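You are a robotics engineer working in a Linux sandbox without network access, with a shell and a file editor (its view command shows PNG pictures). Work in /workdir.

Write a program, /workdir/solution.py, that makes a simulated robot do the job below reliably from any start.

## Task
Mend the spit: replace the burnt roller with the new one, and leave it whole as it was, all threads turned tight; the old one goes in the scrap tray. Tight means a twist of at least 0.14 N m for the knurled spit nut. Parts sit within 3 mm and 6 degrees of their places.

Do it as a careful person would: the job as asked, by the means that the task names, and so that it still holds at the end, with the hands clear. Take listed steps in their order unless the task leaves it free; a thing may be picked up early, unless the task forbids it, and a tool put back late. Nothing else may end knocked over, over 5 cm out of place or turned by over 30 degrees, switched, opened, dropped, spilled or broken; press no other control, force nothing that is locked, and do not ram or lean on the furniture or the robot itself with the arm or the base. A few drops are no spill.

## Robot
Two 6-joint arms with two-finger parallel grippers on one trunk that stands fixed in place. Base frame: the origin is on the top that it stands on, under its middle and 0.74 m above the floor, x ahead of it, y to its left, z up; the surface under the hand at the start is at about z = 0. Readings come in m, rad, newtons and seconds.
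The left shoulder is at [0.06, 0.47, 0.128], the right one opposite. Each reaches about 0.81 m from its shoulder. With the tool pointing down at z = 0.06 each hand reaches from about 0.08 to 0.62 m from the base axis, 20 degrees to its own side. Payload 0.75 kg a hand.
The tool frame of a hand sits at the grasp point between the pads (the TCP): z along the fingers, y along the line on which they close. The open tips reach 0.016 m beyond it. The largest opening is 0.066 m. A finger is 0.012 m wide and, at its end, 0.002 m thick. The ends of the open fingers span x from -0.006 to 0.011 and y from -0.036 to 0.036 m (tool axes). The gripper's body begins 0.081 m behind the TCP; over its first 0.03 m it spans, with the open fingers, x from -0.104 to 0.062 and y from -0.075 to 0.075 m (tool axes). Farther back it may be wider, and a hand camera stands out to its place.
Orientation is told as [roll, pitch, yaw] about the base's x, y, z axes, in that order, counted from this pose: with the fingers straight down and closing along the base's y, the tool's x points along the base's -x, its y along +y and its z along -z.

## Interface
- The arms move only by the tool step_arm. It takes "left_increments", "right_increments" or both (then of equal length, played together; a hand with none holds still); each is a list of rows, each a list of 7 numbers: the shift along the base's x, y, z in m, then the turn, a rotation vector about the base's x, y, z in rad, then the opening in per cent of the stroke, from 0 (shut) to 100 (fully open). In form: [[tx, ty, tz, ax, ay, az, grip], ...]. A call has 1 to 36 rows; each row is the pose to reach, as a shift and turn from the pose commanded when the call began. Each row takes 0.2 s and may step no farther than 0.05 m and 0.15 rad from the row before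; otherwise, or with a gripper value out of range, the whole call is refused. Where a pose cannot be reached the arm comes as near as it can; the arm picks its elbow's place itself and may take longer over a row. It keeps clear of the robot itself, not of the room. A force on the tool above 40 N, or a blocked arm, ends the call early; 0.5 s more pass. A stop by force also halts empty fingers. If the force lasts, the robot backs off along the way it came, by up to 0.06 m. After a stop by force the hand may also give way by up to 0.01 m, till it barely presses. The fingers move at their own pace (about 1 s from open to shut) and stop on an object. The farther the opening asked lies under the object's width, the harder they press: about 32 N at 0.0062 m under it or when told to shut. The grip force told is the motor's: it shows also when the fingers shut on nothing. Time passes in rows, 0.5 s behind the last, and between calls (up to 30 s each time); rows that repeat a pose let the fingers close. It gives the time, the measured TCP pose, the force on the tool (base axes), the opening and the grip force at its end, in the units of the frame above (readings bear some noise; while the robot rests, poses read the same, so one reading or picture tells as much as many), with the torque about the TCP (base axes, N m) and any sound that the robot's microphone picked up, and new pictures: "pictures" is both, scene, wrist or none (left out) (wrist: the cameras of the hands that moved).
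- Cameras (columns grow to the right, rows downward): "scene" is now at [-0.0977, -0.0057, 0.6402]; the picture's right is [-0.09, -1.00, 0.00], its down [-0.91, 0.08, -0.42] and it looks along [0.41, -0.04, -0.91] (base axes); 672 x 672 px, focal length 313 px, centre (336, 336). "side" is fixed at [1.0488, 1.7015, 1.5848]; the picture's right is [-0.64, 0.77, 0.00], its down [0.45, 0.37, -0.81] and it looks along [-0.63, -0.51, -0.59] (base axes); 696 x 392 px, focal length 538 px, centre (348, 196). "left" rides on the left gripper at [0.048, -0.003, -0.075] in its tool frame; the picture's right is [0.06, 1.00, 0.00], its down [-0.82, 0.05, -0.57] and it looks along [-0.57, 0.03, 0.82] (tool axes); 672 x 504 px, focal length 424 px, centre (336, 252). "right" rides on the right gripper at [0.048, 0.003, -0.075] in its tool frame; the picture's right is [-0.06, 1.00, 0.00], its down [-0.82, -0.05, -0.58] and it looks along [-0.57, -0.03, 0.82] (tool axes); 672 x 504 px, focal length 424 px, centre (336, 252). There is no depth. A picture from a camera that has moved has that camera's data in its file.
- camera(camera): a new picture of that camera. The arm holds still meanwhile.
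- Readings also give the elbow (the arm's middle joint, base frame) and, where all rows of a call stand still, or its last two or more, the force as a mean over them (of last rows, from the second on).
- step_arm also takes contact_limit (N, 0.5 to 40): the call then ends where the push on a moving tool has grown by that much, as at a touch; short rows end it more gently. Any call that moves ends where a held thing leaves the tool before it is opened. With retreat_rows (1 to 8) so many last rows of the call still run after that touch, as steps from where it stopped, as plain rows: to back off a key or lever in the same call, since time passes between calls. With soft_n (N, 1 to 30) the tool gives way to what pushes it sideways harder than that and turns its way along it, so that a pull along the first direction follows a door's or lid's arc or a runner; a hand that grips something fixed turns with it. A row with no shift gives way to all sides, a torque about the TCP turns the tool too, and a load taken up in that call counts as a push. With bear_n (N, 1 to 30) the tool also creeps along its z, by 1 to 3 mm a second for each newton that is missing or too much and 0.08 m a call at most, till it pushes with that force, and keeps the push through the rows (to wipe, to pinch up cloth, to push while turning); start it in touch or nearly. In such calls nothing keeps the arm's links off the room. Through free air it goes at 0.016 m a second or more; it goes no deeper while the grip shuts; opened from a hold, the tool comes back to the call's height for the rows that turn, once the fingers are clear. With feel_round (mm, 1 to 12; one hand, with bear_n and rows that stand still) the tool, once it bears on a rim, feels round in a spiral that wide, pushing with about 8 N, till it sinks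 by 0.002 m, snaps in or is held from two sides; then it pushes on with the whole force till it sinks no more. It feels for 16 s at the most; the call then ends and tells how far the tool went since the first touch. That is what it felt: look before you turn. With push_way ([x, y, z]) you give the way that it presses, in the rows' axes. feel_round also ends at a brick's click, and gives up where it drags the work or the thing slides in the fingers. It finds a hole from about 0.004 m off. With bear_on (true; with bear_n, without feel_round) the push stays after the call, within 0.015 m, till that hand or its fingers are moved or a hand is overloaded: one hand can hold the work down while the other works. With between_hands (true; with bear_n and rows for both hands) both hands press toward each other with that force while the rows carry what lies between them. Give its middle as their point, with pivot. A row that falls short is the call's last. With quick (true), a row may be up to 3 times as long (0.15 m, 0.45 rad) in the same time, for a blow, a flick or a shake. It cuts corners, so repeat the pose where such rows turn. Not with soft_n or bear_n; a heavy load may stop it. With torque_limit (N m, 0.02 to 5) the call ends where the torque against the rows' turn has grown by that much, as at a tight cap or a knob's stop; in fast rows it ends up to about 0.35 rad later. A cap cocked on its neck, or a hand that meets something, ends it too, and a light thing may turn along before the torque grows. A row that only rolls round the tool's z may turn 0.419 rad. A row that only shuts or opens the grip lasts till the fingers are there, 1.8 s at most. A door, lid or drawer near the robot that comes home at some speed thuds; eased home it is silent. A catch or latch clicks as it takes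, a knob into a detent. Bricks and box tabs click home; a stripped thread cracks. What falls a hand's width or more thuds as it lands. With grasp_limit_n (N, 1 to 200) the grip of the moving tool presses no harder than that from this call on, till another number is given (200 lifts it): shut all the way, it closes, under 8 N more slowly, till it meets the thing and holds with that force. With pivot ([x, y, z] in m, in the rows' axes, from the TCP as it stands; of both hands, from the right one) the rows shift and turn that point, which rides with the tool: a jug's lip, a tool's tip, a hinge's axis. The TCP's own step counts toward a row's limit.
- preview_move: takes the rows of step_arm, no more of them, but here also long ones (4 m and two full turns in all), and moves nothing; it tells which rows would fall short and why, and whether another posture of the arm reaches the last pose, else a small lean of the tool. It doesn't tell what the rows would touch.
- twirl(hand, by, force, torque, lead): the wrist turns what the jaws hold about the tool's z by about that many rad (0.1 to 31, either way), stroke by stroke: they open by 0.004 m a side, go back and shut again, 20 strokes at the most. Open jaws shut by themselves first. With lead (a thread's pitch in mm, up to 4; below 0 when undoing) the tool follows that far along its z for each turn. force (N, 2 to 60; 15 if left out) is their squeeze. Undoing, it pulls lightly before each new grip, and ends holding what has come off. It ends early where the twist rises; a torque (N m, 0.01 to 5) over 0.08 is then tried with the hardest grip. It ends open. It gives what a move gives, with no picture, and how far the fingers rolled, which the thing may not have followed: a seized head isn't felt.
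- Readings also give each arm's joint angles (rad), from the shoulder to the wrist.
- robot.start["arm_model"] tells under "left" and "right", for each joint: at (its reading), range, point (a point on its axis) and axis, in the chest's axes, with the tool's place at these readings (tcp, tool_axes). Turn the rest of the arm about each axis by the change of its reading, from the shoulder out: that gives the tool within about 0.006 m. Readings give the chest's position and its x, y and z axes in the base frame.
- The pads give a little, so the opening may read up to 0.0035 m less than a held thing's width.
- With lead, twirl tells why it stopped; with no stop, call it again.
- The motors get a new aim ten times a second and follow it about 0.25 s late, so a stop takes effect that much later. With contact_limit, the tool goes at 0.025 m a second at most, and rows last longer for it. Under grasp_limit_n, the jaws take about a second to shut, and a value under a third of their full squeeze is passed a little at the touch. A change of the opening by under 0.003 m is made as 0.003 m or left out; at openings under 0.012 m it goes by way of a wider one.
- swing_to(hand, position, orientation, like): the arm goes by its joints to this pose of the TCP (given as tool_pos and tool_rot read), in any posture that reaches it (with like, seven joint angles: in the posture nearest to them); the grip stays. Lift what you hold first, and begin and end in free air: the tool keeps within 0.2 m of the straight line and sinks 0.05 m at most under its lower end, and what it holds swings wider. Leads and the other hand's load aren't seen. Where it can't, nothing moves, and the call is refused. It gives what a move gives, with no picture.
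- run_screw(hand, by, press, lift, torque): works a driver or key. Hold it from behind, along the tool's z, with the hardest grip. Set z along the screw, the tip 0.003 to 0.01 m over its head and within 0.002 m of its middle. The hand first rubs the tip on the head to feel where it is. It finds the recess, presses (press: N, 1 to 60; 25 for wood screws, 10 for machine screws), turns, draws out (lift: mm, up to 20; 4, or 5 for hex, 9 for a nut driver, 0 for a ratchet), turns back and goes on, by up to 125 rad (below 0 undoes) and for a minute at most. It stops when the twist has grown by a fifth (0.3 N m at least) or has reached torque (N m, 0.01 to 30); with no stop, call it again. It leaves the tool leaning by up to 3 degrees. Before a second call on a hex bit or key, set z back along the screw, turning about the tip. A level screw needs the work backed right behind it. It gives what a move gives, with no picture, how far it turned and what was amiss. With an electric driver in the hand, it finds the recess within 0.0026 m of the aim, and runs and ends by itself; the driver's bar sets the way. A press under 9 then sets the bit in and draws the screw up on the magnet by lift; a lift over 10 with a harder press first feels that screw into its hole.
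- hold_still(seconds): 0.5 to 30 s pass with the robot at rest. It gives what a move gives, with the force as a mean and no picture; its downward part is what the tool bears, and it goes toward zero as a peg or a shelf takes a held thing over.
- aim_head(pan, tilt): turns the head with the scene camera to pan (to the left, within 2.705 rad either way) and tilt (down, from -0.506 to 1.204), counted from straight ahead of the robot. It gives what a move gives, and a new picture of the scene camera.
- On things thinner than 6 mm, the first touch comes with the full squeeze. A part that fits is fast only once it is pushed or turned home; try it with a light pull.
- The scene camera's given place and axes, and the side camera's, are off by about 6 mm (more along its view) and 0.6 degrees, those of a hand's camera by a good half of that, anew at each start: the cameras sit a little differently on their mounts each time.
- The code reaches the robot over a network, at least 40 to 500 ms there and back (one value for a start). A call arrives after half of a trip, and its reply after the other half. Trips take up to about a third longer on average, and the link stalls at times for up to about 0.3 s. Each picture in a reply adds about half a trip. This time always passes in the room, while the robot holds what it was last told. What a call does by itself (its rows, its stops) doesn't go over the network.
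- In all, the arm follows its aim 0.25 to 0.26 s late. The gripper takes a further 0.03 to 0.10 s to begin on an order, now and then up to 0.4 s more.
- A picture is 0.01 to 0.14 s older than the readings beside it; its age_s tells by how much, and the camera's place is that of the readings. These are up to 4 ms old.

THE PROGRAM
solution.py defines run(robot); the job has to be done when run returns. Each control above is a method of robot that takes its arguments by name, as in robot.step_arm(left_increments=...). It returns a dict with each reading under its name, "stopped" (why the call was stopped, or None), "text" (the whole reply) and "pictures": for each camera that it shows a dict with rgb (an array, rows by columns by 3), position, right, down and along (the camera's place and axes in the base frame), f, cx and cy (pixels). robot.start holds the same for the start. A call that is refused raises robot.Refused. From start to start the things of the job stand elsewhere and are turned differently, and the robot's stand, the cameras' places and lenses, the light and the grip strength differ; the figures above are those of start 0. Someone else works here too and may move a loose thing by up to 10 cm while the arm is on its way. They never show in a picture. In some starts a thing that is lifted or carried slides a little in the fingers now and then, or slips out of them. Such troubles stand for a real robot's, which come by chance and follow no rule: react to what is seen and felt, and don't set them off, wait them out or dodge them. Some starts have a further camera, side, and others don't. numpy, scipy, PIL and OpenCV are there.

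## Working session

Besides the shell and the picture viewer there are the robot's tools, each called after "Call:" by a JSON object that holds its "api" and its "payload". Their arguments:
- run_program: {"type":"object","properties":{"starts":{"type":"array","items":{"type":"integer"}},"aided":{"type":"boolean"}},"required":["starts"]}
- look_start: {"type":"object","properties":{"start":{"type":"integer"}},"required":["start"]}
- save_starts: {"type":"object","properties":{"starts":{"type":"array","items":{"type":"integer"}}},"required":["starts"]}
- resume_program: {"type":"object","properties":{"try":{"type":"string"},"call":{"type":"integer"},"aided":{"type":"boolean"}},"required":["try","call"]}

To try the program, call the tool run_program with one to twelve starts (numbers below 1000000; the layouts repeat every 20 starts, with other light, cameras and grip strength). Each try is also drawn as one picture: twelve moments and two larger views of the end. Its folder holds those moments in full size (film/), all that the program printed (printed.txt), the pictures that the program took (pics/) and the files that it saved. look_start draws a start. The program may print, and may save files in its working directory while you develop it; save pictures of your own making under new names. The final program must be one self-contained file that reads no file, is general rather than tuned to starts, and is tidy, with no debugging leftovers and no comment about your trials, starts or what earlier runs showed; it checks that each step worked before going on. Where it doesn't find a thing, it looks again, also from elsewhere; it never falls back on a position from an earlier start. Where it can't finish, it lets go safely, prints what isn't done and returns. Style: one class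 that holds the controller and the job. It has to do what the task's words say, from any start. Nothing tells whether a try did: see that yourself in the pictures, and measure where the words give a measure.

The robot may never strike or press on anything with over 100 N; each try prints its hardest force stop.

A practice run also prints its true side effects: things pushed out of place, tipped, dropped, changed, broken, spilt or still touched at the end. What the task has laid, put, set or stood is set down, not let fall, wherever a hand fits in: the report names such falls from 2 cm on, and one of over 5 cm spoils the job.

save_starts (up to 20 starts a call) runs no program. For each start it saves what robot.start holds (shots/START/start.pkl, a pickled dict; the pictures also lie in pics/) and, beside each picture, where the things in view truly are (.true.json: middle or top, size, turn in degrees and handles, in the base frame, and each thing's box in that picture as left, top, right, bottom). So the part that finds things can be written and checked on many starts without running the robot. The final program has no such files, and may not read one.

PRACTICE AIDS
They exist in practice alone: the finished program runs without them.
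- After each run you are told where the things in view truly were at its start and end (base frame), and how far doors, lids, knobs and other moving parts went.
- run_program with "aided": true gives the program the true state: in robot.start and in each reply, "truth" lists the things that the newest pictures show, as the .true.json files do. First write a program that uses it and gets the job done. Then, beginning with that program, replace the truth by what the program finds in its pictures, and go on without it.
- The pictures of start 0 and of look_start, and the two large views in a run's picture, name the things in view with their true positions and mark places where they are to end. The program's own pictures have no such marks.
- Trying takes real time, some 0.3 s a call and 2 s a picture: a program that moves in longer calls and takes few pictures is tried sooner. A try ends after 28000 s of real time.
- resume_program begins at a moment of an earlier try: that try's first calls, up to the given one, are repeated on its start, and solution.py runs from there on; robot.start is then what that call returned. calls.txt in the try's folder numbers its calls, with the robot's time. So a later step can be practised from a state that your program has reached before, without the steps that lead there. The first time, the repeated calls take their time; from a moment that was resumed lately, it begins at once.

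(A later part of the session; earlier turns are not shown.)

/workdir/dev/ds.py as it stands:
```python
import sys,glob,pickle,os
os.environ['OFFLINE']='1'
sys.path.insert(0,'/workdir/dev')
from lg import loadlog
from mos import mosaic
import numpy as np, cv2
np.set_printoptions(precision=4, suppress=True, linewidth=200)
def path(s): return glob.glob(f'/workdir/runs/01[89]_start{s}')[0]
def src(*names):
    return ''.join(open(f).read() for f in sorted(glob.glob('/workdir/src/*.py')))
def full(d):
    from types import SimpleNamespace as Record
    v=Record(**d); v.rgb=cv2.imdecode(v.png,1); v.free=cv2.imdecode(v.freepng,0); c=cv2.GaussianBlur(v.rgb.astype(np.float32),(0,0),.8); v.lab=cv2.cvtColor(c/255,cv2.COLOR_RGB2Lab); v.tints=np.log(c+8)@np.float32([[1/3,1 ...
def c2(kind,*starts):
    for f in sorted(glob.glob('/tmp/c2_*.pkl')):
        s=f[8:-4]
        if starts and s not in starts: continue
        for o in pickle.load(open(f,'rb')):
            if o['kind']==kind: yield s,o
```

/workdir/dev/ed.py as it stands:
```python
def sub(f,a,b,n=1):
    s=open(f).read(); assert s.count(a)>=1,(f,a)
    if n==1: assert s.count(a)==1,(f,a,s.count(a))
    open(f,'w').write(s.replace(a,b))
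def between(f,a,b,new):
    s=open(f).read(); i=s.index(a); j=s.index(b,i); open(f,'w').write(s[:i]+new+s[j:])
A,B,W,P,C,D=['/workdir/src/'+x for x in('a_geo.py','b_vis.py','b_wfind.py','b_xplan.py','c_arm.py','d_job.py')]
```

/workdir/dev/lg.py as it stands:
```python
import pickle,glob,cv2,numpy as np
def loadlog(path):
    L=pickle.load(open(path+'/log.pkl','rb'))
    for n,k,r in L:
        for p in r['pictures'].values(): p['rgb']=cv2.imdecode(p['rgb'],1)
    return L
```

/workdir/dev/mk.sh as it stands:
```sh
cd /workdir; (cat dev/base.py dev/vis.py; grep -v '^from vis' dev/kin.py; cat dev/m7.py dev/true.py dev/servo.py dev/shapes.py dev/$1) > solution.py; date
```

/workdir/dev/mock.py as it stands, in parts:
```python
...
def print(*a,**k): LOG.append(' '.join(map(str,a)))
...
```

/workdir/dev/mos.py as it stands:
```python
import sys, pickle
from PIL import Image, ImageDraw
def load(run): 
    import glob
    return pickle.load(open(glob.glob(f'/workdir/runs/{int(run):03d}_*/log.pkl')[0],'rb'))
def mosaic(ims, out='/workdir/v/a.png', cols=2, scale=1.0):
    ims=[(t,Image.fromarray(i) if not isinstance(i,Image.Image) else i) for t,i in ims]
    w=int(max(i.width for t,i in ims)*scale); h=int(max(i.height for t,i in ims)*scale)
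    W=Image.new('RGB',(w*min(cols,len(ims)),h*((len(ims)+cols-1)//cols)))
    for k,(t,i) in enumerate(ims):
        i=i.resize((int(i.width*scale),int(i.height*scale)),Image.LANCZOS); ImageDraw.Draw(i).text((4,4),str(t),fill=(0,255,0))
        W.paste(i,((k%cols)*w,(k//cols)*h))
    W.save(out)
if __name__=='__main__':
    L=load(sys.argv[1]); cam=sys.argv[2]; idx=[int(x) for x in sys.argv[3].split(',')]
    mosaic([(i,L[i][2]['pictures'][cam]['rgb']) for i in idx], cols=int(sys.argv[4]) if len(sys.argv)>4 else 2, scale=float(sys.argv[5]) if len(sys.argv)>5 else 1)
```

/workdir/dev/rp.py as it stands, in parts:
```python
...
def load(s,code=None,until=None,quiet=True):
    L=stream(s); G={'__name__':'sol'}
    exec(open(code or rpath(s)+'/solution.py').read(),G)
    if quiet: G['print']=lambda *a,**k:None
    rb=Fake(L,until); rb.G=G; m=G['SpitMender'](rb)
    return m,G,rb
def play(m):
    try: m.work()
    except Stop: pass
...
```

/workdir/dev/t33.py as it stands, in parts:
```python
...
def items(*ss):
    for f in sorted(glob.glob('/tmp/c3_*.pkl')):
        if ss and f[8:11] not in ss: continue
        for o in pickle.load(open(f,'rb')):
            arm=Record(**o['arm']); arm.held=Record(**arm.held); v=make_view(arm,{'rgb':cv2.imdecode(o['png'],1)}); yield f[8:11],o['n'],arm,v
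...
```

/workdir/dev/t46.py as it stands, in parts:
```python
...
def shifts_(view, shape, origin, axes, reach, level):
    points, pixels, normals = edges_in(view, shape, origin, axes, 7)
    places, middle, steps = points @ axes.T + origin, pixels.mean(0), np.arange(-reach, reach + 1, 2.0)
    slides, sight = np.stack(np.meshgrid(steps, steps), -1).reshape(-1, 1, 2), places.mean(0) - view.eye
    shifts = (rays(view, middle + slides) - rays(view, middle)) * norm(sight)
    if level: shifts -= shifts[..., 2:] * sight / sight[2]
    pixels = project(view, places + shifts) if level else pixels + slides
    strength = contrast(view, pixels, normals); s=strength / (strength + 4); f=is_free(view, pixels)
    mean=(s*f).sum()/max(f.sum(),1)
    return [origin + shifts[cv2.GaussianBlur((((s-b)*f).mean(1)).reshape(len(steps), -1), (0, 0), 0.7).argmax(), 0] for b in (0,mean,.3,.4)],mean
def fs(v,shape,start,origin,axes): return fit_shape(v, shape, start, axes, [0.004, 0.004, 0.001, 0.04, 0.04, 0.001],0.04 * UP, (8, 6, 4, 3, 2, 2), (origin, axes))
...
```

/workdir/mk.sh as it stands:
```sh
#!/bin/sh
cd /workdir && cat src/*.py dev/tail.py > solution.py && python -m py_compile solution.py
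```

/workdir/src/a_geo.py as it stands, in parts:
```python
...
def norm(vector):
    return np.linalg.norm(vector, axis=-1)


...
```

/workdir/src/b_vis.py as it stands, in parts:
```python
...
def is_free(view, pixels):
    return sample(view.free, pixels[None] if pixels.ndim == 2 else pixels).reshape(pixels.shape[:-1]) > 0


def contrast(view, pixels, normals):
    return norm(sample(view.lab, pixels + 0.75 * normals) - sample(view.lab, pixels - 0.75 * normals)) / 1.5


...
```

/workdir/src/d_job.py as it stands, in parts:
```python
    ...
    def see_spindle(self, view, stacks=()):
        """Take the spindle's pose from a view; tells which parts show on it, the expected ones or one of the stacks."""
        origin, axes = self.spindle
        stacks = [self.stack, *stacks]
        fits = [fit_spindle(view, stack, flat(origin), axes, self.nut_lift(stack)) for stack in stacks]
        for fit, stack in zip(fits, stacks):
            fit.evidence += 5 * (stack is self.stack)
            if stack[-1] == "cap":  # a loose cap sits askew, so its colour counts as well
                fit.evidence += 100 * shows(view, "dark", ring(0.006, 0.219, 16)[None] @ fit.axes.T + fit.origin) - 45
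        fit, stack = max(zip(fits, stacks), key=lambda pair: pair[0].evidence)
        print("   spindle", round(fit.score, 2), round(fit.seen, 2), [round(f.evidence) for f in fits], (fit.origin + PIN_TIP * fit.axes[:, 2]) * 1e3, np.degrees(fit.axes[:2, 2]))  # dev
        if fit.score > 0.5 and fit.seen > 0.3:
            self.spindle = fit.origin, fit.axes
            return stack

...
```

```bash
cd /workdir/dev && python - <<'E'
from ed import *
sub(B,'''    strength = contrast(view, pixels, normals)
    score = (strength / (strength + 4) * is_free(view, pixels)).mean(1)
    return origin + shifts''','''    strength, free = contrast(view, pixels, normals), is_free(view, pixels)
    clearness = strength / (strength + 4) * free
    score = (clearness - free * clearness.sum() / max(free.sum(), 1)).mean(1)
    return origin + shifts''')
sub(D,"fit.score > 0.5 and fit.seen > 0.3:","fit.score > 0.5 and fit.seen > 0.2:")
E
cat > t48.py <<'E'
from rp import *
from ds import src
N={}; exec(src(),N); N['print']=lambda *a,**k:None; norm=N['norm']
from collections import Counter
C=Counter()
for s in sys.argv[1:]:
    m,G,rb=load(s)
    def hook(name,good):
        orig=G[name]
        def f(*a,**k):
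            o=orig(*a,**k); n=N[name](*a,**k)
            if max(o.score,n.score)>good:
                kind='same' if norm(o.origin-n.origin)<.001 else 'better' if n.evidence>o.evidence+3 else 'worse' if n.evidence<o.evidence-3 else 'other'
                C[name,kind]+=1
                if kind in('worse','better') and name!='fit_whole_spit' and name!='fit_part': print(s,rb.n,name,kind,round(o.score,2),round(o.seen,2),round(n.score,2),round(n.seen,2),flush=True)
            return o
        G[name]=f
    for name,good in(('fit_spindle',.5),('fit_held',.45),('fit_part',.75),('fit_whole_spit',.7),('fit_fingers',.5)): hook(name,good)
    play(m)
print(sorted(C.items()))
E
(python t48.py 200 202 204 205 207 > /tmp/a.txt 2>&1) & (python t48.py 210 211 214 216 218 > /tmp/b.txt 2>&1); wait; cat /tmp/a.txt /tmp/b.txt
```

```text
202 291 fit_spindle better 0.35 0.6 0.72 0.54
204 50 fit_spindle better 0.38 0.8 0.76 0.67
204 118 fit_spindle better 0.3 0.73 0.57 0.57
204 232 fit_spindle better 0.28 0.66 0.53 0.48
205 186 fit_spindle better 0.41 0.82 0.6 0.67
[(('fit_fingers', 'same'), 10), (('fit_held', 'same'), 59), (('fit_part', 'same'), 141), (('fit_spindle', 'better'), 5), (('fit_spindle', 'same'), 229), (('fit_whole_spit', 'better'), 2), (('fit_whole_spit', 'same'), 216), (('fit_whole_spit', 'worse'), 1)]
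210 46 fit_spindle better 0.36 0.52 0.73 0.43
211 227 fit_spindle better 0.42 0.97 0.72 0.88
211 228 fit_spindle better 0.43 1.0 0.73 0.9
218 179 fit_spindle better 0.45 0.99 0.58 0.81
218 204 fit_spindle better 0.41 0.84 0.6 0.69
218 278 fit_spindle better 0.35 0.62 0.67 0.56
[(('fit_fingers', 'same'), 10), (('fit_held', 'same'), 62), (('fit_part', 'better'), 1), (('fit_part', 'same'), 161), (('fit_spindle', 'better'), 6), (('fit_spindle', 'other'), 1), (('fit_spindle', 'same'), 244), (('fit_whole_spit', 'better'), 4), (('fit_whole_spit', 'same'), 196)]
```

```bash
cd /workdir/dev && cat > t49.py <<'E'
from rp import *
from ds import src
N={}; exec(src(),N); N['print']=lambda *a,**k:None; norm=N['norm']
for s in sys.argv[1:]:
    m,G,rb=load(s); rec={}
    orig=G['fit_spindle']
    def f(view,stack,*a,**k):
        o=orig(view,stack,*a,**k); n=N['fit_spindle'](view,stack,*a,**k)
        tip=lambda f:(f.origin+.226*f.axes[:,2])[:2]
        rec.setdefault(rb.n,[]).append((stack[-1],stack==m.stack,round(o.score,2),round(o.evidence),round(n.score,2),round(n.evidence),round(norm(tip(o)-tip(n))*1e3,1),round(norm(tip(n)-(m.spindle[0]+.226*m.spindle[1][:,2])[:2])*1e3,1),round(norm(tip(o)-(m.spindle[0]+.226*m.spindle[1][:,2])[:2])*1e3,1),sys._getframe(1).f_back.f_code.co_name))
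        return o
    G['fit_spindle']=f
    play(m)
    for k,v in rec.items():
        if any(x[6]>1 for x in v) and (len(v)==1 or v[0][6]>1 or v[0][5]-v[1][5]<25): print(s,k,*[tuple(y if isinstance(y,(str,bool)) else float(y) for y in x) for x in v],flush=True)
E
(python t49.py 200 202 204 205 207 > /tmp/a.txt 2>&1) & (python t49.py 210 211 214 216 218 > /tmp/b.txt 2>&1); wait; cat /tmp/a.txt /tmp/b.txt
```

```text
202 29 ('cap', True, 0.28, -29.0, 0.68, 22.0, 11.7, 3.1, 8.7, 'sight_spit') ('nut', False, 0.26, -31.0, 0.45, 0.0, 11.9, 3.1, 8.9, 'sight_spit')
204 50 ('nut', True, 0.76, 70.0, 0.76, 70.0, 0.0, 1.1, 1.1, 'sight_spit') ('disc', False, 0.38, -15.0, 0.76, 52.0, 11.7, 1.0, 12.7, 'sight_spit')
210 46 ('nut', True, 0.73, 50.0, 0.73, 50.0, 0.0, 0.3, 0.3, 'sight_spit') ('disc', False, 0.36, -12.0, 0.73, 32.0, 10.0, 0.2, 10.2, 'sight_spit')
211 228 ('nut', True, 0.73, 75.0, 0.73, 75.0, 0.0, 0.2, 0.2, 'sight_spit') ('disc', False, 0.43, -4.0, 0.73, 61.0, 9.2, 0.2, 9.1, 'sight_spit')
```

```bash
cd /workdir && cat runs/02[1-6]*/dbg.txt | grep -E "spindle [0-9.]+ [0-9.]+ \[-?[0-9]+, " | sed -E 's/.*spindle [0-9.]+ [0-9.]+ \[(-?[0-9]+), (-?[0-9]+).*/\1 \2/' | awk '{print $1-$2}' | sort -n | awk '{a[NR]=$1} END{for(i=1;i<=40;i++) printf "%s ",a[i]; print "| n="NR}'; for f in runs/02[1-6]*/dbg.txt; do grep -E "spindle [0-9.]+ [0-9.]+ \[-?[0-9]+, " $f | sed -E 's/^(\[[0-9 ]+\]).*spindle ([0-9.]+) ([0-9.]+) \[(-?[0-9]+), (-?[0-9]+).*/\4 \5 \2 \3 \1/' | awk -v f=$f '$1-$2<16{print f,$0}'; done
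```

```text
-48 -35 -35 -34 -33 -31 -28 -27 -26 -26 -25 -24 -24 -13 -11 -4 -3 -1 0 1 3 4 4 4 4 4 5 6 7 7 8 8 8 8 9 9 9 9 10 10 | n=604
runs/021_start122/dbg.txt 78 66 0.78 0.76 [287 623]
runs/021_start126/dbg.txt 38 24 0.68 0.53 [202 426]
runs/021_start126/dbg.txt 29 20 0.63 0.51 [272 569]
runs/021_start130/dbg.txt 42 35 0.73 0.49 [24 73]
runs/021_start132/dbg.txt 91 76 0.8 0.88 [25 76]
runs/021_start132/dbg.txt 84 76 0.78 0.91 [42 112]
runs/021_start132/dbg.txt 67 56 0.8 1.0 [210 453]
runs/021_start134/dbg.txt 74 74 0.8 0.71 [25 72]
runs/021_start134/dbg.txt 47 37 0.66 0.75 [211 432]
runs/021_start134/dbg.txt 57 44 0.69 0.77 [260 535]
runs/021_start134/dbg.txt 45 37 0.67 0.65 [274 559]
runs/021_start137/dbg.txt 57 53 0.74 0.64 [26 75]
runs/021_start137/dbg.txt 70 56 0.78 0.67 [321 667]
runs/021_start144/dbg.txt 69 66 0.75 0.77 [42 116]
runs/021_start148/dbg.txt 79 68 0.73 1.0 [24 70]
runs/021_start148/dbg.txt 82 74 0.76 0.94 [282 550]
runs/022_start161/dbg.txt 67 71 0.76 0.71 [39 98]
runs/022_start161/dbg.txt 70 103 0.96 1.0 [145 312]
runs/022_start161/dbg.txt 53 39 0.71 0.7 [229 462]
runs/022_start161/dbg.txt 52 37 0.7 0.7 [230 463]
runs/022_start161/dbg.txt 48 34 0.66 0.76 [289 576]
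runs/022_start163/dbg.txt 64 55 0.72 0.83 [29 73]
runs/022_start163/dbg.txt 96 86 0.82 0.92 [47 109]
runs/022_start163/dbg.txt 73 104 0.88 0.87 [107 221]
runs/022_start163/dbg.txt 54 80 0.92 1.0 [182 345]
runs/022_start163/dbg.txt 66 56 0.73 0.83 [329 606]
runs/022_start166/dbg.txt 68 103 0.95 1.0 [126 293]
runs/022_start166/dbg.txt 26 27 0.59 0.59 [213 459]
runs/022_start166/dbg.txt 25 36 0.72 0.54 [223 479]
runs/022_start166/dbg.txt 57 44 0.73 0.85 [224 481]
runs/022_start166/dbg.txt 55 58 0.7 0.88 [249 540]
runs/022_start166/dbg.txt 55 49 0.71 0.87 [274 600]
runs/022_start166/dbg.txt 64 57 0.75 0.86 [299 661]
runs/022_start166/dbg.txt 59 55 0.73 0.88 [324 721]
runs/022_start166/dbg.txt 61 57 0.73 0.88 [349 781]
runs/022_start166/dbg.txt 57 53 0.71 0.88 [374 841]
runs/022_start166/dbg.txt 62 61 0.73 0.88 [399 901]
runs/022_start167/dbg.txt 90 76 0.76 0.98 [25 73]
runs/022_start167/dbg.txt 98 84 0.8 0.95 [42 109]
runs/022_start167/dbg.txt 63 111 0.92 0.98 [113 244]
runs/022_start168/dbg.txt 73 62 0.73 0.87 [24 65]
runs/022_start168/dbg.txt 91 87 0.84 0.83 [39 96]
runs/022_start168/dbg.txt 52 40 0.65 0.88 [225 466]
runs/022_start168/dbg.txt 48 36 0.64 0.86 [281 575]
runs/022_start173/dbg.txt 89 80 0.81 0.87 [26 81]
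runs/022_start175/dbg.txt 66 100 0.87 0.79 [109 240]
runs/022_start175/dbg.txt 80 105 0.89 1.0 [143 297]
runs/022_start179/dbg.txt 89 79 0.81 0.87 [43 105]
runs/022_start179/dbg.txt 53 77 0.9 1.0 [149 291]
runs/022_start179/dbg.txt 68 57 0.7 0.91 [296 539]
runs/023_start161/dbg.txt 65 57 0.73 0.7 [39 95]
runs/023_start166/dbg.txt 72 107 0.96 1.0 [127 300]
runs/023_start168/dbg.txt 80 106 0.75 0.85 [37 94]
runs/023_start171/dbg.txt 93 78 0.77 0.92 [54 134]
runs/023_start171/dbg.txt 83 96 0.81 0.91 [117 252]
runs/023_start173/dbg.txt 69 96 0.95 1.0 [130 323]
runs/023_start175/dbg.txt 80 67 0.76 0.8 [57 132]
runs/024_start185/dbg.txt -18 10 0.49 0.94 [31 98]
runs/025_start185/dbg.txt 98 89 0.8 0.94 [91 198]
runs/025_start189/dbg.txt 90 78 0.77 0.91 [50 126]
runs/025_start193/dbg.txt 95 84 0.78 0.93 [91 173]
runs/026_start200/dbg.txt 60 46 0.71 0.72 [52 138]
runs/026_start202/dbg.txt -26 -31 0.28 0.53 [29 86]
runs/026_start211/dbg.txt 60 84 0.94 1.0 [123 274]
runs/026_start214/dbg.txt 85 71 0.78 0.8 [47 120]
runs/026_start214/dbg.txt 63 50 0.69 0.82 [281 576]
runs/026_start216/dbg.txt 86 71 0.75 0.91 [48 132]
```

```bash
cd /workdir/dev && (python mock.py 100 110 > /tmp/a.txt 2>&1 &  python mock.py 110 120 > /tmp/b.txt 2>&1; wait); cat /tmp/a.txt /tmp/b.txt | cut -c1-220; cd .. && ./mk.sh
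```

```text
100 True t 543 pics 55 reach 6 room (np.float64(-0.013), "STEP transfer ('disc', 'spit')", 'right', array([ 0.14, -0.09,  0.26])) cpu 3 r6 r6 r6 r6 r6 l9 l6 r6 r6 r6 r6 r6 r6 []
101 True t 487 pics 49 reach 4 room (np.float64(-0.013), "STEP transfer ('disc', 'spit')", 'left', array([0.14, 0.05, 0.26])) cpu 2 l9 l9 l9 l9 l9 l9 l9 l9 l9 l9 l9 []
102 True t 500 pics 49 reach 4 room (np.float64(-0.013), "STEP transfer ('disc', 'spit')", 'right', array([ 0.19, -0.04,  0.25])) cpu 3 l15 r0 r0 r0 r0 r0 r0 r0 r0 r0 l18 []
103 True t 481 pics 49 reach 9 room (np.float64(-0.013), "STEP transfer ('disc', 'spit')", 'left', array([0.22, 0.02, 0.25])) cpu 2 l0 l0 l0 l3 l3 l3 l3 l0 l6 l0 l0 []
104 True t 490 pics 49 reach 9 room (np.float64(-0.013), "STEP transfer ('disc', 'spit')", 'left', array([ 0.2 , -0.  ,  0.26])) cpu 2 l6 l6 l6 l6 l6 l9 l9 l6 l6 l6 l6 []
105 True t 488 pics 49 reach 3 room (np.float64(-0.013), "STEP transfer ('disc', 'spit')", 'right', array([ 0.19, -0.  ,  0.25])) cpu 2 r0 r0 r0 r3 l9 l9 r6 r0 r0 r0 r0 []
106 True t 482 pics 49 reach 6 room (np.float64(-0.013), "STEP transfer ('disc', 'spit')", 'left', array([0.13, 0.11, 0.26])) cpu 2 l12 l12 l12 l12 l12 l12 l12 l12 l12 l12 l12 []
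107 True t 477 pics 49 reach 3 room (np.float64(-0.013), "STEP transfer ('disc', 'spit')", 'left', array([0.26, 0.09, 0.25])) cpu 2 l0 l0 l0 l0 l0 l0 l0 l0 l0 l0 l0 []
108 True t 481 pics 49 reach 4 room (np.float64(-0.013), "STEP transfer ('disc', 'spit')", 'right', array([ 0.32, -0.06,  0.25])) cpu 3 r0 r0 r0 r6 r6 r6 r6 r0 r0 r0 r0 []
109 True t 489 pics 49 reach 3 room (np.float64(-0.013), "STEP transfer ('disc', 'spit')", 'right', array([ 0.18, -0.01,  0.25])) cpu 2 r0 r0 r0 r0 l9 l12 r3 r3 r3 r0 r3 []
110 True t 519 pics 52 reach 1 room (np.float64(-0.013), "STEP transfer ('disc', 'spit')", 'right', array([ 0.11, -0.09,  0.26])) cpu 5 r15 r15 r15 r15 r18 l0 r15 r15 r15 r15 r15 r15 []
111 True t 492 pics 49 reach 2 room (np.float64(-0.013), "STEP transfer ('disc', 'spit')", 'right', array([ 0.2 , -0.01,  0.25])) cpu 2 r0 r0 r0 r0 l12 l12 r3 r0 r0 r0 r0 []
112 True t 530 pics 55 reach 2 room (np.float64(-0.013), "STEP transfer ('disc', 'spit')", 'right', array([ 0.16, -0.06,  0.25])) cpu 4 r0 r0 r0 r0 r0 l9 l0 r22 r3 r3 r3 r0 r3 []
113 True t 476 pics 49 reach 6 room (np.float64(-0.013), "STEP transfer ('disc', 'spit')", 'left', array([0.21, 0.04, 0.25])) cpu 2 l0 l0 l0 l0 l0 l0 l0 l0 l0 l0 l0 []
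114 True t 519 pics 52 reach 2 room (np.float64(-0.013), "STEP transfer ('disc', 'spit')", 'right', array([ 0.14, -0.1 ,  0.26])) cpu 4 r9 r9 r9 r9 r12 l27 r22 r9 r9 r9 r9 r9 []
115 True t 485 pics 49 reach 3 room (np.float64(-0.013), "STEP transfer ('disc', 'spit')", 'left', array([0.14, 0.11, 0.26])) cpu 3 l6 l6 l6 l6 l6 l9 l9 l9 l9 l6 l9 []
116 True t 476 pics 49 reach 2 room (np.float64(-0.013), "STEP transfer ('disc', 'spit')", 'left', array([0.17, 0.13, 0.25])) cpu 2 l0 l0 l0 l0 l0 l0 l0 l0 l0 l0 l0 []
117 True t 539 pics 55 reach 5 room (np.float64(-0.013), "STEP transfer ('disc', 'spit')", 'right', array([ 0.16, -0.07,  0.26])) cpu 4 r9 r9 r9 r9 r9 l0 l0 r15 r9 r9 r9 r9 r9 []
118 True t 538 pics 55 reach 2 room (np.float64(-0.013), "STEP transfer ('disc', 'spit')", 'right', array([ 0.13, -0.12,  0.26])) cpu 3 r9 r9 r9 r9 r9 l0 l22 r12 r12 r12 r12 r9 r12 []
119 True t 481 pics 49 reach 8 room (np.float64(-0.013), "STEP transfer ('disc', 'spit')", 'left', array([0.2 , 0.02, 0.25])) cpu 2 l0 l0 l0 l0 l0 l3 l3 l3 l3 l0 l3 []
```

```bash
grep -h -B1 REACH /tmp/mock103.txt /tmp/mock119.txt | cut -c1-130 | head -30
```

```text
   park [0.33  0.065 0.   ] [0. 0. 1.] [-0.98  0.58  1.43 -0.    1.14  0.59]
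   REACH left [-1.25  0.52  0.52  0.01  2.11  0.09]
--
   grip disc left 0.0 [-1.24  0.44  1.02  0.    1.68  0.07]
   REACH left [-0.99  0.52  0.52  0.01  2.11  0.61]
--
   park [0.4   0.085 0.   ] [0. 0. 1.] [-0.85  0.63  1.29  0.02  1.17 -0.34]
   REACH left [-0.86  0.52  0.52  0.01  2.11 -0.31]
--
   grip burnt roller left 3.0 [-1.24  0.4   1.27 -0.    1.43  0.07]
   REACH left [-0.86  0.52  0.52  0.01  2.11 -0.31]
--
   grip small roller left 3.0 [-0.85  0.63  1.3   0.02  1.16 -0.34]
   REACH left [-0.86  0.52  0.52  0.01  2.11 -0.31]
   REACH left [-0.86  0.52  0.52  0.01  2.11 -0.31]
--
   grip nut left 6.0 [-1.    0.63  1.34  0.06  1.26 -2.59]
   REACH left [-1.04  0.52  0.54  0.01  2.09 -2.27]
   REACH left [-1.01  0.52  0.52  0.01  2.11 -2.56]
   REACH left [-1.01  0.52  0.52  0.01  2.11 -2.56]
--
   park [0.32 0.07 0.  ] [0. 0. 1.] [-0.99  0.55  1.48 -0.    1.11  0.58]
   REACH left [-1.3   0.52  0.53  0.06  2.06 -0.25]
--
   grip disc left 0.0 [-1.26  0.4   1.08  0.    1.66 -0.21]
   REACH left [-1.03  0.52  0.53  0.06  2.06  0.55]
--
   park [0.385 0.09  0.   ] [0. 0. 1.] [-0.86  0.62  1.31  0.    1.21 -0.34]
   REACH left [-0.9   0.52  0.53  0.06  2.06 -0.37]
--
```

Call:
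{"api": "run_program", "payload": {"starts": [221,223,226,228,229,232,233,235,237,239,220,231]}}

```text
start 221: the program ran to its end; ended at 601 s after 289 calls; force stops 0; side effects: none; picture: runs/027_start221/film.png
truly, at the start (base frame, m): spit stand middle [0.14, 0.057, 0.03], turned 55.0 degrees; spit spindle middle [0.14, 0.057, 0.121], turned 55.0 degrees; large roller middle [0.14, 0.057, 0.109], turned 55.0 degrees; new roller middle [0.149, 0.272, 0.026], turned -9.0 degrees; small roller middle [0.14, 0.057, 0.173], turned 55.0 degrees; end disc middle [0.14, 0.057, 0.193], turned 55.0 degrees; knurled spit nut middle [0.14, 0.057, 0.205], turned 55.0 degrees; burnt roller middle [0.14, 0.057, 0.141], turned 55.0 degrees; cone spit scrap top [0.308, 0.181, 0.004], turned 41.0 degrees; scrap tray middle [0.308, 0.181, 0.018], turned 41.0 degrees; roller board middle [0.166, 0.235, 0.01], turned 45.0 degrees
truly, at the end (base frame, m): spit stand middle [0.14, 0.057, 0.03], turned 55.0 degrees; spit spindle middle [0.14, 0.057, 0.121], turned 51.0 degrees; large roller middle [0.14, 0.057, 0.109], turned 53.0 degrees; new roller middle [0.14, 0.056, 0.141], turned -72.0 degrees; small roller middle [0.14, 0.056, 0.173], turned 55.0 degrees; end disc middle [0.14, 0.056, 0.193], turned 88.0 degrees; knurled spit nut middle [0.14, 0.057, 0.205], turned -148.0 degrees; spit end cap middle [0.14, 0.057, 0.225], turned 46.0 degrees; burnt roller middle [0.306, 0.18, 0.02], turned 148.0 degrees; cone spit scrap top [0.308, 0.181, 0.004], turned 41.0 degrees; roller board middle [0.166, 0.235, 0.01], turned 45.0 degrees; scrap tray middle [0.308, 0.181, 0.018], turned 41.0 degrees

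start 223: the program ran to its end; ended at 573 s after 299 calls; force stops 0; side effects: none; picture: runs/027_start223/film.png
truly, at the start (base frame, m): spit stand middle [0.211, 0.019, 0.03], turned 63.0 degrees; spit spindle middle [0.211, 0.019, 0.121], turned 63.0 degrees; large roller middle [0.211, 0.019, 0.109], turned 63.0 degrees; new roller middle [0.158, 0.295, 0.026], turned 161.0 degrees; small roller middle [0.211, 0.019, 0.173], turned 63.0 degrees; end disc middle [0.211, 0.019, 0.193], turned 63.0 degrees; knurled spit nut middle [0.211, 0.019, 0.205], turned 63.0 degrees; spit end cap middle [0.211, 0.019, 0.225], turned 63.0 degrees; burnt roller middle [0.211, 0.019, 0.141], turned 63.0 degrees; cone spit scrap top [0.34, 0.194, 0.004], turned 43.0 degrees; scrap tray middle [0.34, 0.194, 0.018], turned 43.0 degrees; roller board middle [0.167, 0.266, 0.01], turned 35.0 degrees
truly, at the end (base frame, m): spit stand middle [0.211, 0.019, 0.03], turned 63.0 degrees; spit spindle middle [0.211, 0.019, 0.121], turned 59.0 degrees; large roller middle [0.211, 0.019, 0.109], turned 58.0 degrees; new roller middle [0.211, 0.02, 0.141], turned 139.0 degrees; small roller middle [0.211, 0.02, 0.173], turned 58.0 degrees; end disc middle [0.211, 0.02, 0.193], turned 57.0 degrees; knurled spit nut middle [0.211, 0.019, 0.205], turned 137.0 degrees; spit end cap middle [0.211, 0.019, 0.225], turned -177.0 degrees; burnt roller middle [0.343, 0.193, 0.02], turned 94.0 degrees; cone spit scrap top [0.34, 0.194, 0.004], turned 43.0 degrees; roller board middle [0.167, 0.266, 0.01], turned 35.0 degrees; scrap tray middle [0.34, 0.194, 0.018], turned 43.0 degrees

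start 226: the program ran to its end; ended at 629 s after 301 calls; force stops 0; side effects: none; picture: runs/027_start226/film.png
truly, at the start (base frame, m): spit stand middle [0.134, 0.11, 0.03], turned 34.0 degrees; spit spindle middle [0.134, 0.11, 0.121], turned 34.0 degrees; large roller middle [0.134, 0.11, 0.109], turned 34.0 degrees; new roller middle [0.182, 0.305, 0.026], turned 161.0 degrees; small roller middle [0.134, 0.11, 0.173], turned 34.0 degrees; end disc middle [0.134, 0.11, 0.193], turned 34.0 degrees; knurled spit nut middle [0.134, 0.11, 0.205], turned 34.0 degrees; spit end cap middle [0.134, 0.11, 0.225], turned 34.0 degrees; burnt roller middle [0.134, 0.11, 0.141], turned 34.0 degrees; cone spit scrap top [0.352, 0.227, 0.004], turned 45.0 degrees; roller board middle [0.195, 0.273, 0.01], turned 38.0 degrees; scrap tray middle [0.352, 0.227, 0.018], turned 45.0 degrees
truly, at the end (base frame, m): spit stand middle [0.134, 0.11, 0.03], turned 34.0 degrees; spit spindle middle [0.134, 0.11, 0.121], turned 31.0 degrees; large roller middle [0.134, 0.11, 0.109], turned 32.0 degrees; new roller middle [0.134, 0.11, 0.141], turned 144.0 degrees; small roller middle [0.134, 0.11, 0.173], turned 36.0 degrees; end disc middle [0.134, 0.11, 0.193], turned 65.0 degrees; knurled spit nut middle [0.134, 0.11, 0.205], turned 23.0 degrees; spit end cap middle [0.134, 0.11, 0.225], turned 77.0 degrees; burnt roller middle [0.354, 0.218, 0.02], turned 139.0 degrees; cone spit scrap top [0.352, 0.227, 0.004], turned 45.0 degrees; roller board middle [0.195, 0.273, 0.01], turned 38.0 degrees; scrap tray middle [0.352, 0.227, 0.018], turned 45.0 degrees
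[105] Setback: the nut has left the fingers
[132] Setback: the small roller has left the fingers

start 228: the program ran to its end; ended at 683 s after 295 calls; force stops 0; side effects: none; picture: runs/027_start228/film.png
truly, at the start (base frame, m): spit stand middle [0.308, -0.064, 0.03], turned -15.0 degrees; spit spindle middle [0.308, -0.064, 0.121], turned -15.0 degrees; large roller middle [0.308, -0.064, 0.109], turned -15.0 degrees; new roller middle [0.434, -0.265, 0.026], turned -94.0 degrees; small roller middle [0.308, -0.064, 0.173], turned -15.0 degrees; end disc middle [0.308, -0.064, 0.193], turned -15.0 degrees; knurled spit nut middle [0.308, -0.064, 0.205], turned -15.0 degrees; spit end cap middle [0.308, -0.064, 0.225], turned -15.0 degrees; burnt roller middle [0.308, -0.064, 0.141], turned -15.0 degrees; cone spit scrap top [0.256, -0.294, 0.004], turned -96.0 degrees; green t-shirt middle [0.291, 0.633, 0.032], its own corners (two of the hem, then the upper outer ends) [[0.296, 0.554, 0.001], [0.287, 0.626, 0.001], [0.389, 0.682, 0.001], [0.214, 0.578, 0.001]], the middle of its top edge [0.313, 0.717, 0.005], 20% lying open; scrap tray middle [0.256, -0.294, 0.018], turned -96.0 degrees; roller board middle [0.389, -0.276, 0.01], turned -90.0 degrees
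truly, at the end (base frame, m): spit stand middle [0.308, -0.064, 0.03], turned -15.0 degrees; spit spindle middle [0.308, -0.065, 0.121], turned -19.0 degrees; large roller middle [0.308, -0.065, 0.109], turned -20.0 degrees; new roller middle [0.308, -0.065, 0.141], turned -71.0 degrees; small roller middle [0.308, -0.064, 0.173], turned -20.0 degrees; end disc middle [0.308, -0.064, 0.193], turned 55.0 degrees; knurled spit nut middle [0.308, -0.065, 0.205], turned -91.0 degrees; spit end cap middle [0.308, -0.065, 0.225], turned 105.0 degrees; burnt roller middle [0.258, -0.29, 0.02], turned -29.0 degrees; cone spit scrap top [0.256, -0.293, 0.004], turned -96.0 degrees; green t-shirt middle [0.291, 0.633, 0.032], its own corners (two of the hem, then the upper outer ends) [[0.296, 0.554, 0.001], [0.287, 0.626, 0.001], [0.389, 0.682, 0.001], [0.214, 0.578, 0.001]], the middle of its top edge [0.313, 0.717, 0.005], 20% lying open; scrap tray middle [0.256, -0.293, 0.018], turned -96.0 degrees; roller board middle [0.389, -0.276, 0.01], turned -90.0 degrees
[196] Setback: the fingers haven't got the nut
[199] Setback: the nut isn't as it was
[218] Setback: the right arm was stopped: stopped in row 9 (right hand): the held thing left the tool; the commanded pose is now the measured one

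start 229: the program ran to its end; ended at 686 s after 332 calls; force stops 0; side effects: none; picture: runs/027_start229/film.png
truly, at the start (base frame, m): spit stand middle [0.188, -0.017, 0.03], turned 35.0 degrees; spit spindle middle [0.188, -0.017, 0.121], turned 35.0 degrees; large roller middle [0.188, -0.017, 0.109], turned 35.0 degrees; new roller middle [0.124, 0.252, 0.026], turned 167.0 degrees; small roller middle [0.188, -0.017, 0.173], turned 35.0 degrees; end disc middle [0.188, -0.017, 0.193], turned 35.0 degrees; knurled spit nut middle [0.188, -0.017, 0.205], turned 35.0 degrees; spit end cap middle [0.188, -0.017, 0.225], turned 35.0 degrees; burnt roller middle [0.188, -0.017, 0.141], turned 35.0 degrees; cone spit scrap top [0.274, 0.158, 0.004], turned 42.0 degrees; scrap tray middle [0.274, 0.158, 0.018], turned 42.0 degrees; roller board middle [0.13, 0.285, 0.01], turned 67.0 degrees
truly, at the end (base frame, m): spit stand middle [0.188, -0.017, 0.03], turned 35.0 degrees; spit spindle middle [0.188, -0.017, 0.121], turned 32.0 degrees; large roller middle [0.188, -0.017, 0.109], turned 31.0 degrees; new roller middle [0.187, -0.017, 0.141], turned 162.0 degrees; small roller middle [0.188, -0.017, 0.173], turned 31.0 degrees; end disc middle [0.188, -0.017, 0.193], turned 32.0 degrees; knurled spit nut middle [0.188, -0.017, 0.205], turned 128.0 degrees; spit end cap middle [0.188, -0.017, 0.225], turned 34.0 degrees; burnt roller middle [0.275, 0.156, 0.02], turned 49.0 degrees; cone spit scrap top [0.274, 0.158, 0.004], turned 42.0 degrees; roller board middle [0.13, 0.285, 0.01], turned 67.0 degrees
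[152] Setback: the new roller has left the fingers
[177] Setback: the new roller doesn't go over the spindle

start 232: the program ran to its end; ended at 742 s after 351 calls; force stops 0; side effects: none; picture: runs/027_start232/film.png
truly, at the start (base frame, m): spit stand middle [0.159, -0.063, 0.03], turned 50.0 degrees; spit spindle middle [0.159, -0.063, 0.121], turned 50.0 degrees; large roller middle [0.159, -0.063, 0.109], turned 50.0 degrees; new roller middle [0.138, 0.273, 0.026], turned 26.0 degrees; small roller middle [0.159, -0.063, 0.173], turned 50.0 degrees; end disc middle [0.159, -0.063, 0.193], turned 50.0 degrees; knurled spit nut middle [0.159, -0.063, 0.205], turned 50.0 degrees; spit end cap middle [0.159, -0.063, 0.225], turned 50.0 degrees; burnt roller middle [0.159, -0.063, 0.141], turned 50.0 degrees; cone spit scrap top [0.319, 0.181, 0.004], turned 55.0 degrees; scrap tray middle [0.319, 0.181, 0.018], turned 55.0 degrees; roller board middle [0.157, 0.245, 0.01], turned 76.0 degrees
truly, at the end (base frame, m): spit stand middle [0.159, -0.063, 0.03], turned 50.0 degrees; spit spindle middle [0.159, -0.063, 0.121], turned 46.0 degrees; large roller middle [0.159, -0.063, 0.109], turned 45.0 degrees; new roller middle [0.159, -0.063, 0.141], turned -70.0 degrees; small roller middle [0.158, -0.063, 0.173], turned 44.0 degrees; end disc middle [0.159, -0.063, 0.193], turned 51.0 degrees; knurled spit nut middle [0.159, -0.063, 0.205], turned -168.0 degrees; spit end cap middle [0.159, -0.063, 0.225], turned 99.0 degrees; burnt roller middle [0.322, 0.179, 0.02], turned -26.0 degrees; cone spit scrap top [0.319, 0.181, 0.004], turned 55.0 degrees; roller board middle [0.157, 0.245, 0.01], turned 76.0 degrees; scrap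 tray middle [0.319, 0.181, 0.018], turned 55.0 degrees
[150] Setback: the burnt roller has left the fingers
[195] Setback: the new roller has left the fingers
[325] Setback: the fingers haven't got the cap
[328] Setback: the cap isn't as it was

start 233: the program ran to its end; ended at 549 s after 264 calls; force stops 0; side effects: none; picture: runs/027_start233/film.png
truly, at the start (base frame, m): spit stand middle [0.208, 0.05, 0.03], turned 59.0 degrees; spit spindle middle [0.208, 0.05, 0.121], turned 59.0 degrees; large roller middle [0.208, 0.05, 0.109], turned 59.0 degrees; new roller middle [0.236, 0.26, 0.026], turned 129.0 degrees; small roller middle [0.208, 0.05, 0.173], turned 59.0 degrees; end disc middle [0.208, 0.05, 0.193], turned 59.0 degrees; knurled spit nut middle [0.208, 0.05, 0.205], turned 59.0 degrees; spit end cap middle [0.208, 0.05, 0.225], turned 59.0 degrees; burnt roller middle [0.208, 0.05, 0.141], turned 59.0 degrees; cone spit scrap top [0.386, 0.248, 0.004], turned 37.0 degrees; roller board middle [0.233, 0.304, 0.01], turned 34.0 degrees; scrap tray middle [0.386, 0.248, 0.018], turned 37.0 degrees
truly, at the end (base frame, m): spit stand middle [0.208, 0.05, 0.03], turned 59.0 degrees; spit spindle middle [0.208, 0.05, 0.121], turned 55.0 degrees; large roller middle [0.207, 0.049, 0.109], turned 54.0 degrees; new roller middle [0.208, 0.05, 0.141], turned 79.0 degrees; small roller middle [0.207, 0.05, 0.173], turned 53.0 degrees; end disc middle [0.207, 0.049, 0.193], turned 110.0 degrees; knurled spit nut middle [0.208, 0.05, 0.205], turned 62.0 degrees; spit end cap middle [0.208, 0.05, 0.225], turned 28.0 degrees; burnt roller middle [0.38, 0.235, 0.02], turned 103.0 degrees; cone spit scrap top [0.386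, 0.248, 0.004], turned 37.0 degrees; roller board middle [0.233, 0.304, 0.01], turned 34.0 degrees; scrap tray middle [0.386, 0.248, 0.018], turned 37.0 degrees

start 235: the program ran to its end; ended at 578 s after 275 calls; force stops 0; side effects: none; picture: runs/027_start235/film.png
truly, at the start (base frame, m): spit stand middle [0.141, 0.115, 0.03], turned 36.0 degrees; spit spindle middle [0.141, 0.115, 0.121], turned 36.0 degrees; large roller middle [0.141, 0.115, 0.109], turned 36.0 degrees; new roller middle [0.262, 0.34, 0.026], turned -122.0 degrees; small roller middle [0.141, 0.115, 0.173], turned 36.0 degrees; end disc middle [0.141, 0.115, 0.193], turned 36.0 degrees; knurled spit nut middle [0.141, 0.115, 0.205], turned 36.0 degrees; spit end cap middle [0.141, 0.115, 0.225], turned 36.0 degrees; burnt roller middle [0.141, 0.115, 0.141], turned 36.0 degrees; cone spit scrap top [0.388, 0.24, 0.004], turned 41.0 degrees; roller board middle [0.271, 0.311, 0.01], turned 47.0 degrees; scrap tray middle [0.388, 0.24, 0.018], turned 41.0 degrees
truly, at the end (base frame, m): spit stand middle [0.141, 0.115, 0.03], turned 36.0 degrees; spit spindle middle [0.141, 0.115, 0.121], turned 32.0 degrees; large roller middle [0.141, 0.114, 0.109], turned 32.0 degrees; new roller middle [0.141, 0.114, 0.141], turned 157.0 degrees; small roller middle [0.141, 0.115, 0.173], turned 65.0 degrees; end disc middle [0.141, 0.115, 0.193], turned 62.0 degrees; knurled spit nut middle [0.141, 0.115, 0.205], turned -51.0 degrees; spit end cap middle [0.141, 0.115, 0.225], turned 83.0 degrees; burnt roller middle [0.391, 0.234, 0.02], turned 145.0 degrees; cone spit scrap top [0.388, 0.24, 0.004], turned 41.0 degrees; roller board middle [0.271, 0.311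, 0.01], turned 47.0 degrees; scrap tray middle [0.388, 0.24, 0.018], turned 41.0 degrees

start 237: the program ran to its end; ended at 649 s after 321 calls; force stops 0; side effects: none; picture: runs/027_start237/film.png
truly, at the start (base frame, m): spit stand middle [0.157, -0.075, 0.03], turned 121.0 degrees; spit spindle middle [0.157, -0.075, 0.121], turned 121.0 degrees; large roller middle [0.157, -0.075, 0.109], turned 121.0 degrees; new roller middle [0.154, 0.255, 0.026], turned 74.0 degrees; small roller middle [0.157, -0.075, 0.173], turned 121.0 degrees; knurled spit nut middle [0.157, -0.075, 0.205], turned 121.0 degrees; spit end cap middle [0.157, -0.075, 0.225], turned 121.0 degrees; burnt roller middle [0.157, -0.075, 0.141], turned 121.0 degrees; cone spit scrap top [0.318, 0.177, 0.004], turned 45.0 degrees; roller board middle [0.186, 0.232, 0.01], turned 51.0 degrees; scrap tray middle [0.318, 0.177, 0.018], turned 45.0 degrees
truly, at the end (base frame, m): spit stand middle [0.157, -0.075, 0.03], turned 121.0 degrees; spit spindle middle [0.157, -0.074, 0.121], turned 118.0 degrees; large roller middle [0.157, -0.074, 0.109], turned 118.0 degrees; new roller middle [0.158, -0.075, 0.141], turned -36.0 degrees; small roller middle [0.157, -0.075, 0.173], turned 104.0 degrees; knurled spit nut middle [0.157, -0.074, 0.205], turned 176.0 degrees; spit end cap middle [0.157, -0.074, 0.225], turned 91.0 degrees; burnt roller middle [0.317, 0.172, 0.02], turned 123.0 degrees; cone spit scrap top [0.318, 0.177, 0.004], turned 45.0 degrees; roller board middle [0.186, 0.232, 0.01], turned 51.0 degrees

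start 239: the program ran to its end; ended at 582 s after 300 calls; force stops 0; side effects: none; picture: runs/027_start239/film.png
truly, at the start (base frame, m): spit stand middle [0.197, 0.024, 0.03], turned 52.0 degrees; spit spindle middle [0.197, 0.024, 0.121], turned 52.0 degrees; large roller middle [0.197, 0.024, 0.109], turned 52.0 degrees; new roller middle [0.162, 0.308, 0.026], turned -72.0 degrees; small roller middle [0.197, 0.024, 0.173], turned 52.0 degrees; end disc middle [0.197, 0.024, 0.193], turned 52.0 degrees; knurled spit nut middle [0.197, 0.024, 0.205], turned 52.0 degrees; spit end cap middle [0.197, 0.024, 0.225], turned 52.0 degrees; burnt roller middle [0.197, 0.024, 0.141], turned 52.0 degrees; cone spit scrap top [0.32, 0.191, 0.004], turned 41.0 degrees; scrap tray middle [0.32, 0.191, 0.018], turned 41.0 degrees; roller board middle [0.177, 0.248, 0.01], turned 59.0 degrees
truly, at the end (base frame, m): spit stand middle [0.197, 0.024, 0.03], turned 52.0 degrees; spit spindle middle [0.197, 0.024, 0.121], turned 49.0 degrees; large roller middle [0.197, 0.024, 0.109], turned 49.0 degrees; new roller middle [0.197, 0.024, 0.141], turned -88.0 degrees; small roller middle [0.197, 0.024, 0.173], turned 36.0 degrees; end disc middle [0.197, 0.024, 0.193], turned 47.0 degrees; knurled spit nut middle [0.197, 0.024, 0.205], turned -168.0 degrees; spit end cap middle [0.197, 0.024, 0.225], turned 40.0 degrees; burnt roller middle [0.325, 0.189, 0.02], turned 83.0 degrees; cone spit scrap top [0.32, 0.191, 0.004], turned 41.0 degrees; roller board middle [0.177, 0.253, 0.01], turned 60.0 degrees; scrap tray middle [0.32, 0.191, 0.018], turned 41.0 degrees

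start 220: the program ran to its end; ended at 716 s after 318 calls; force stops 0; side effects: none; picture: runs/027_start220/film.png
truly, at the start (base frame, m): spit stand middle [0.141, -0.096, 0.03], turned 69.0 degrees; spit spindle middle [0.141, -0.096, 0.121], turned 69.0 degrees; large roller middle [0.141, -0.096, 0.109], turned 69.0 degrees; new roller middle [0.124, 0.163, 0.026], turned 50.0 degrees; small roller middle [0.141, -0.096, 0.173], turned 69.0 degrees; end disc middle [0.141, -0.096, 0.193], turned 69.0 degrees; knurled spit nut middle [0.141, -0.096, 0.205], turned 69.0 degrees; spit end cap middle [0.141, -0.096, 0.225], turned 69.0 degrees; burnt roller middle [0.141, -0.096, 0.141], turned 69.0 degrees; cone spit scrap top [0.27, 0.128, 0.004], turned 51.0 degrees
truly, at the end (base frame, m): spit stand middle [0.141, -0.096, 0.03], turned 69.0 degrees; spit spindle middle [0.141, -0.096, 0.121], turned 66.0 degrees; large roller middle [0.142, -0.096, 0.109], turned 67.0 degrees; new roller middle [0.141, -0.095, 0.141], turned 62.0 degrees; small roller middle [0.141, -0.096, 0.173], turned -20.0 degrees; end disc middle [0.142, -0.096, 0.193], turned 38.0 degrees; knurled spit nut middle [0.141, -0.096, 0.205], turned -175.0 degrees; spit end cap middle [0.141, -0.096, 0.225], turned 40.0 degrees; burnt roller middle [0.271, 0.128, 0.02], turned -5.0 degrees; cone spit scrap top [0.27, 0.128, 0.004], turned 51.0 degrees
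[189] Setback: the fingers haven't got the small roller
[192] Setback: the small roller isn't as it was

start 231: the program ran to its end; ended at 749 s after 318 calls; force stops 0; side effects: none; picture: runs/027_start231/film.png
truly, at the start (base frame, m): spit stand middle [0.193, -0.013, 0.03], turned 26.0 degrees; spit spindle middle [0.193, -0.013, 0.121], turned 26.0 degrees; large roller middle [0.193, -0.013, 0.109], turned 26.0 degrees; new roller middle [0.218, 0.324, 0.026], turned 137.0 degrees; small roller middle [0.193, -0.013, 0.173], turned 26.0 degrees; end disc middle [0.193, -0.013, 0.193], turned 26.0 degrees; knurled spit nut middle [0.193, -0.013, 0.205], turned 26.0 degrees; spit end cap middle [0.193, -0.013, 0.225], turned 26.0 degrees; burnt roller middle [0.193, -0.013, 0.141], turned 26.0 degrees; cone spit scrap top [0.336, 0.19, 0.004], turned 55.0 degrees; scrap tray middle [0.336, 0.19, 0.018], turned 55.0 degrees; roller board middle [0.196, 0.294, 0.01], turned 35.0 degrees
truly, at the end (base frame, m): spit stand middle [0.193, -0.013, 0.03], turned 26.0 degrees; spit spindle middle [0.193, -0.013, 0.121], turned 22.0 degrees; large roller middle [0.193, -0.013, 0.109], turned 23.0 degrees; new roller middle [0.193, -0.013, 0.141], turned 103.0 degrees; small roller middle [0.193, -0.013, 0.173], turned 163.0 degrees; end disc middle [0.193, -0.013, 0.193], turned 20.0 degrees; knurled spit nut middle [0.193, -0.013, 0.205], turned 129.0 degrees; spit end cap middle [0.193, -0.013, 0.225], turned 24.0 degrees; burnt roller middle [0.34, 0.188, 0.02], turned 89.0 degrees; cone spit scrap top [0.336, 0.19, 0.004], turned 55.0 degrees; roller board middle [0.196, 0.294, 0.01], turned 35.0 degrees; scrap tray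 middle [0.336, 0.19, 0.018], turned 55.0 degrees
[145] Setback: the burnt roller has left the fingers
[184] Setback: the small roller has left the fingers
```

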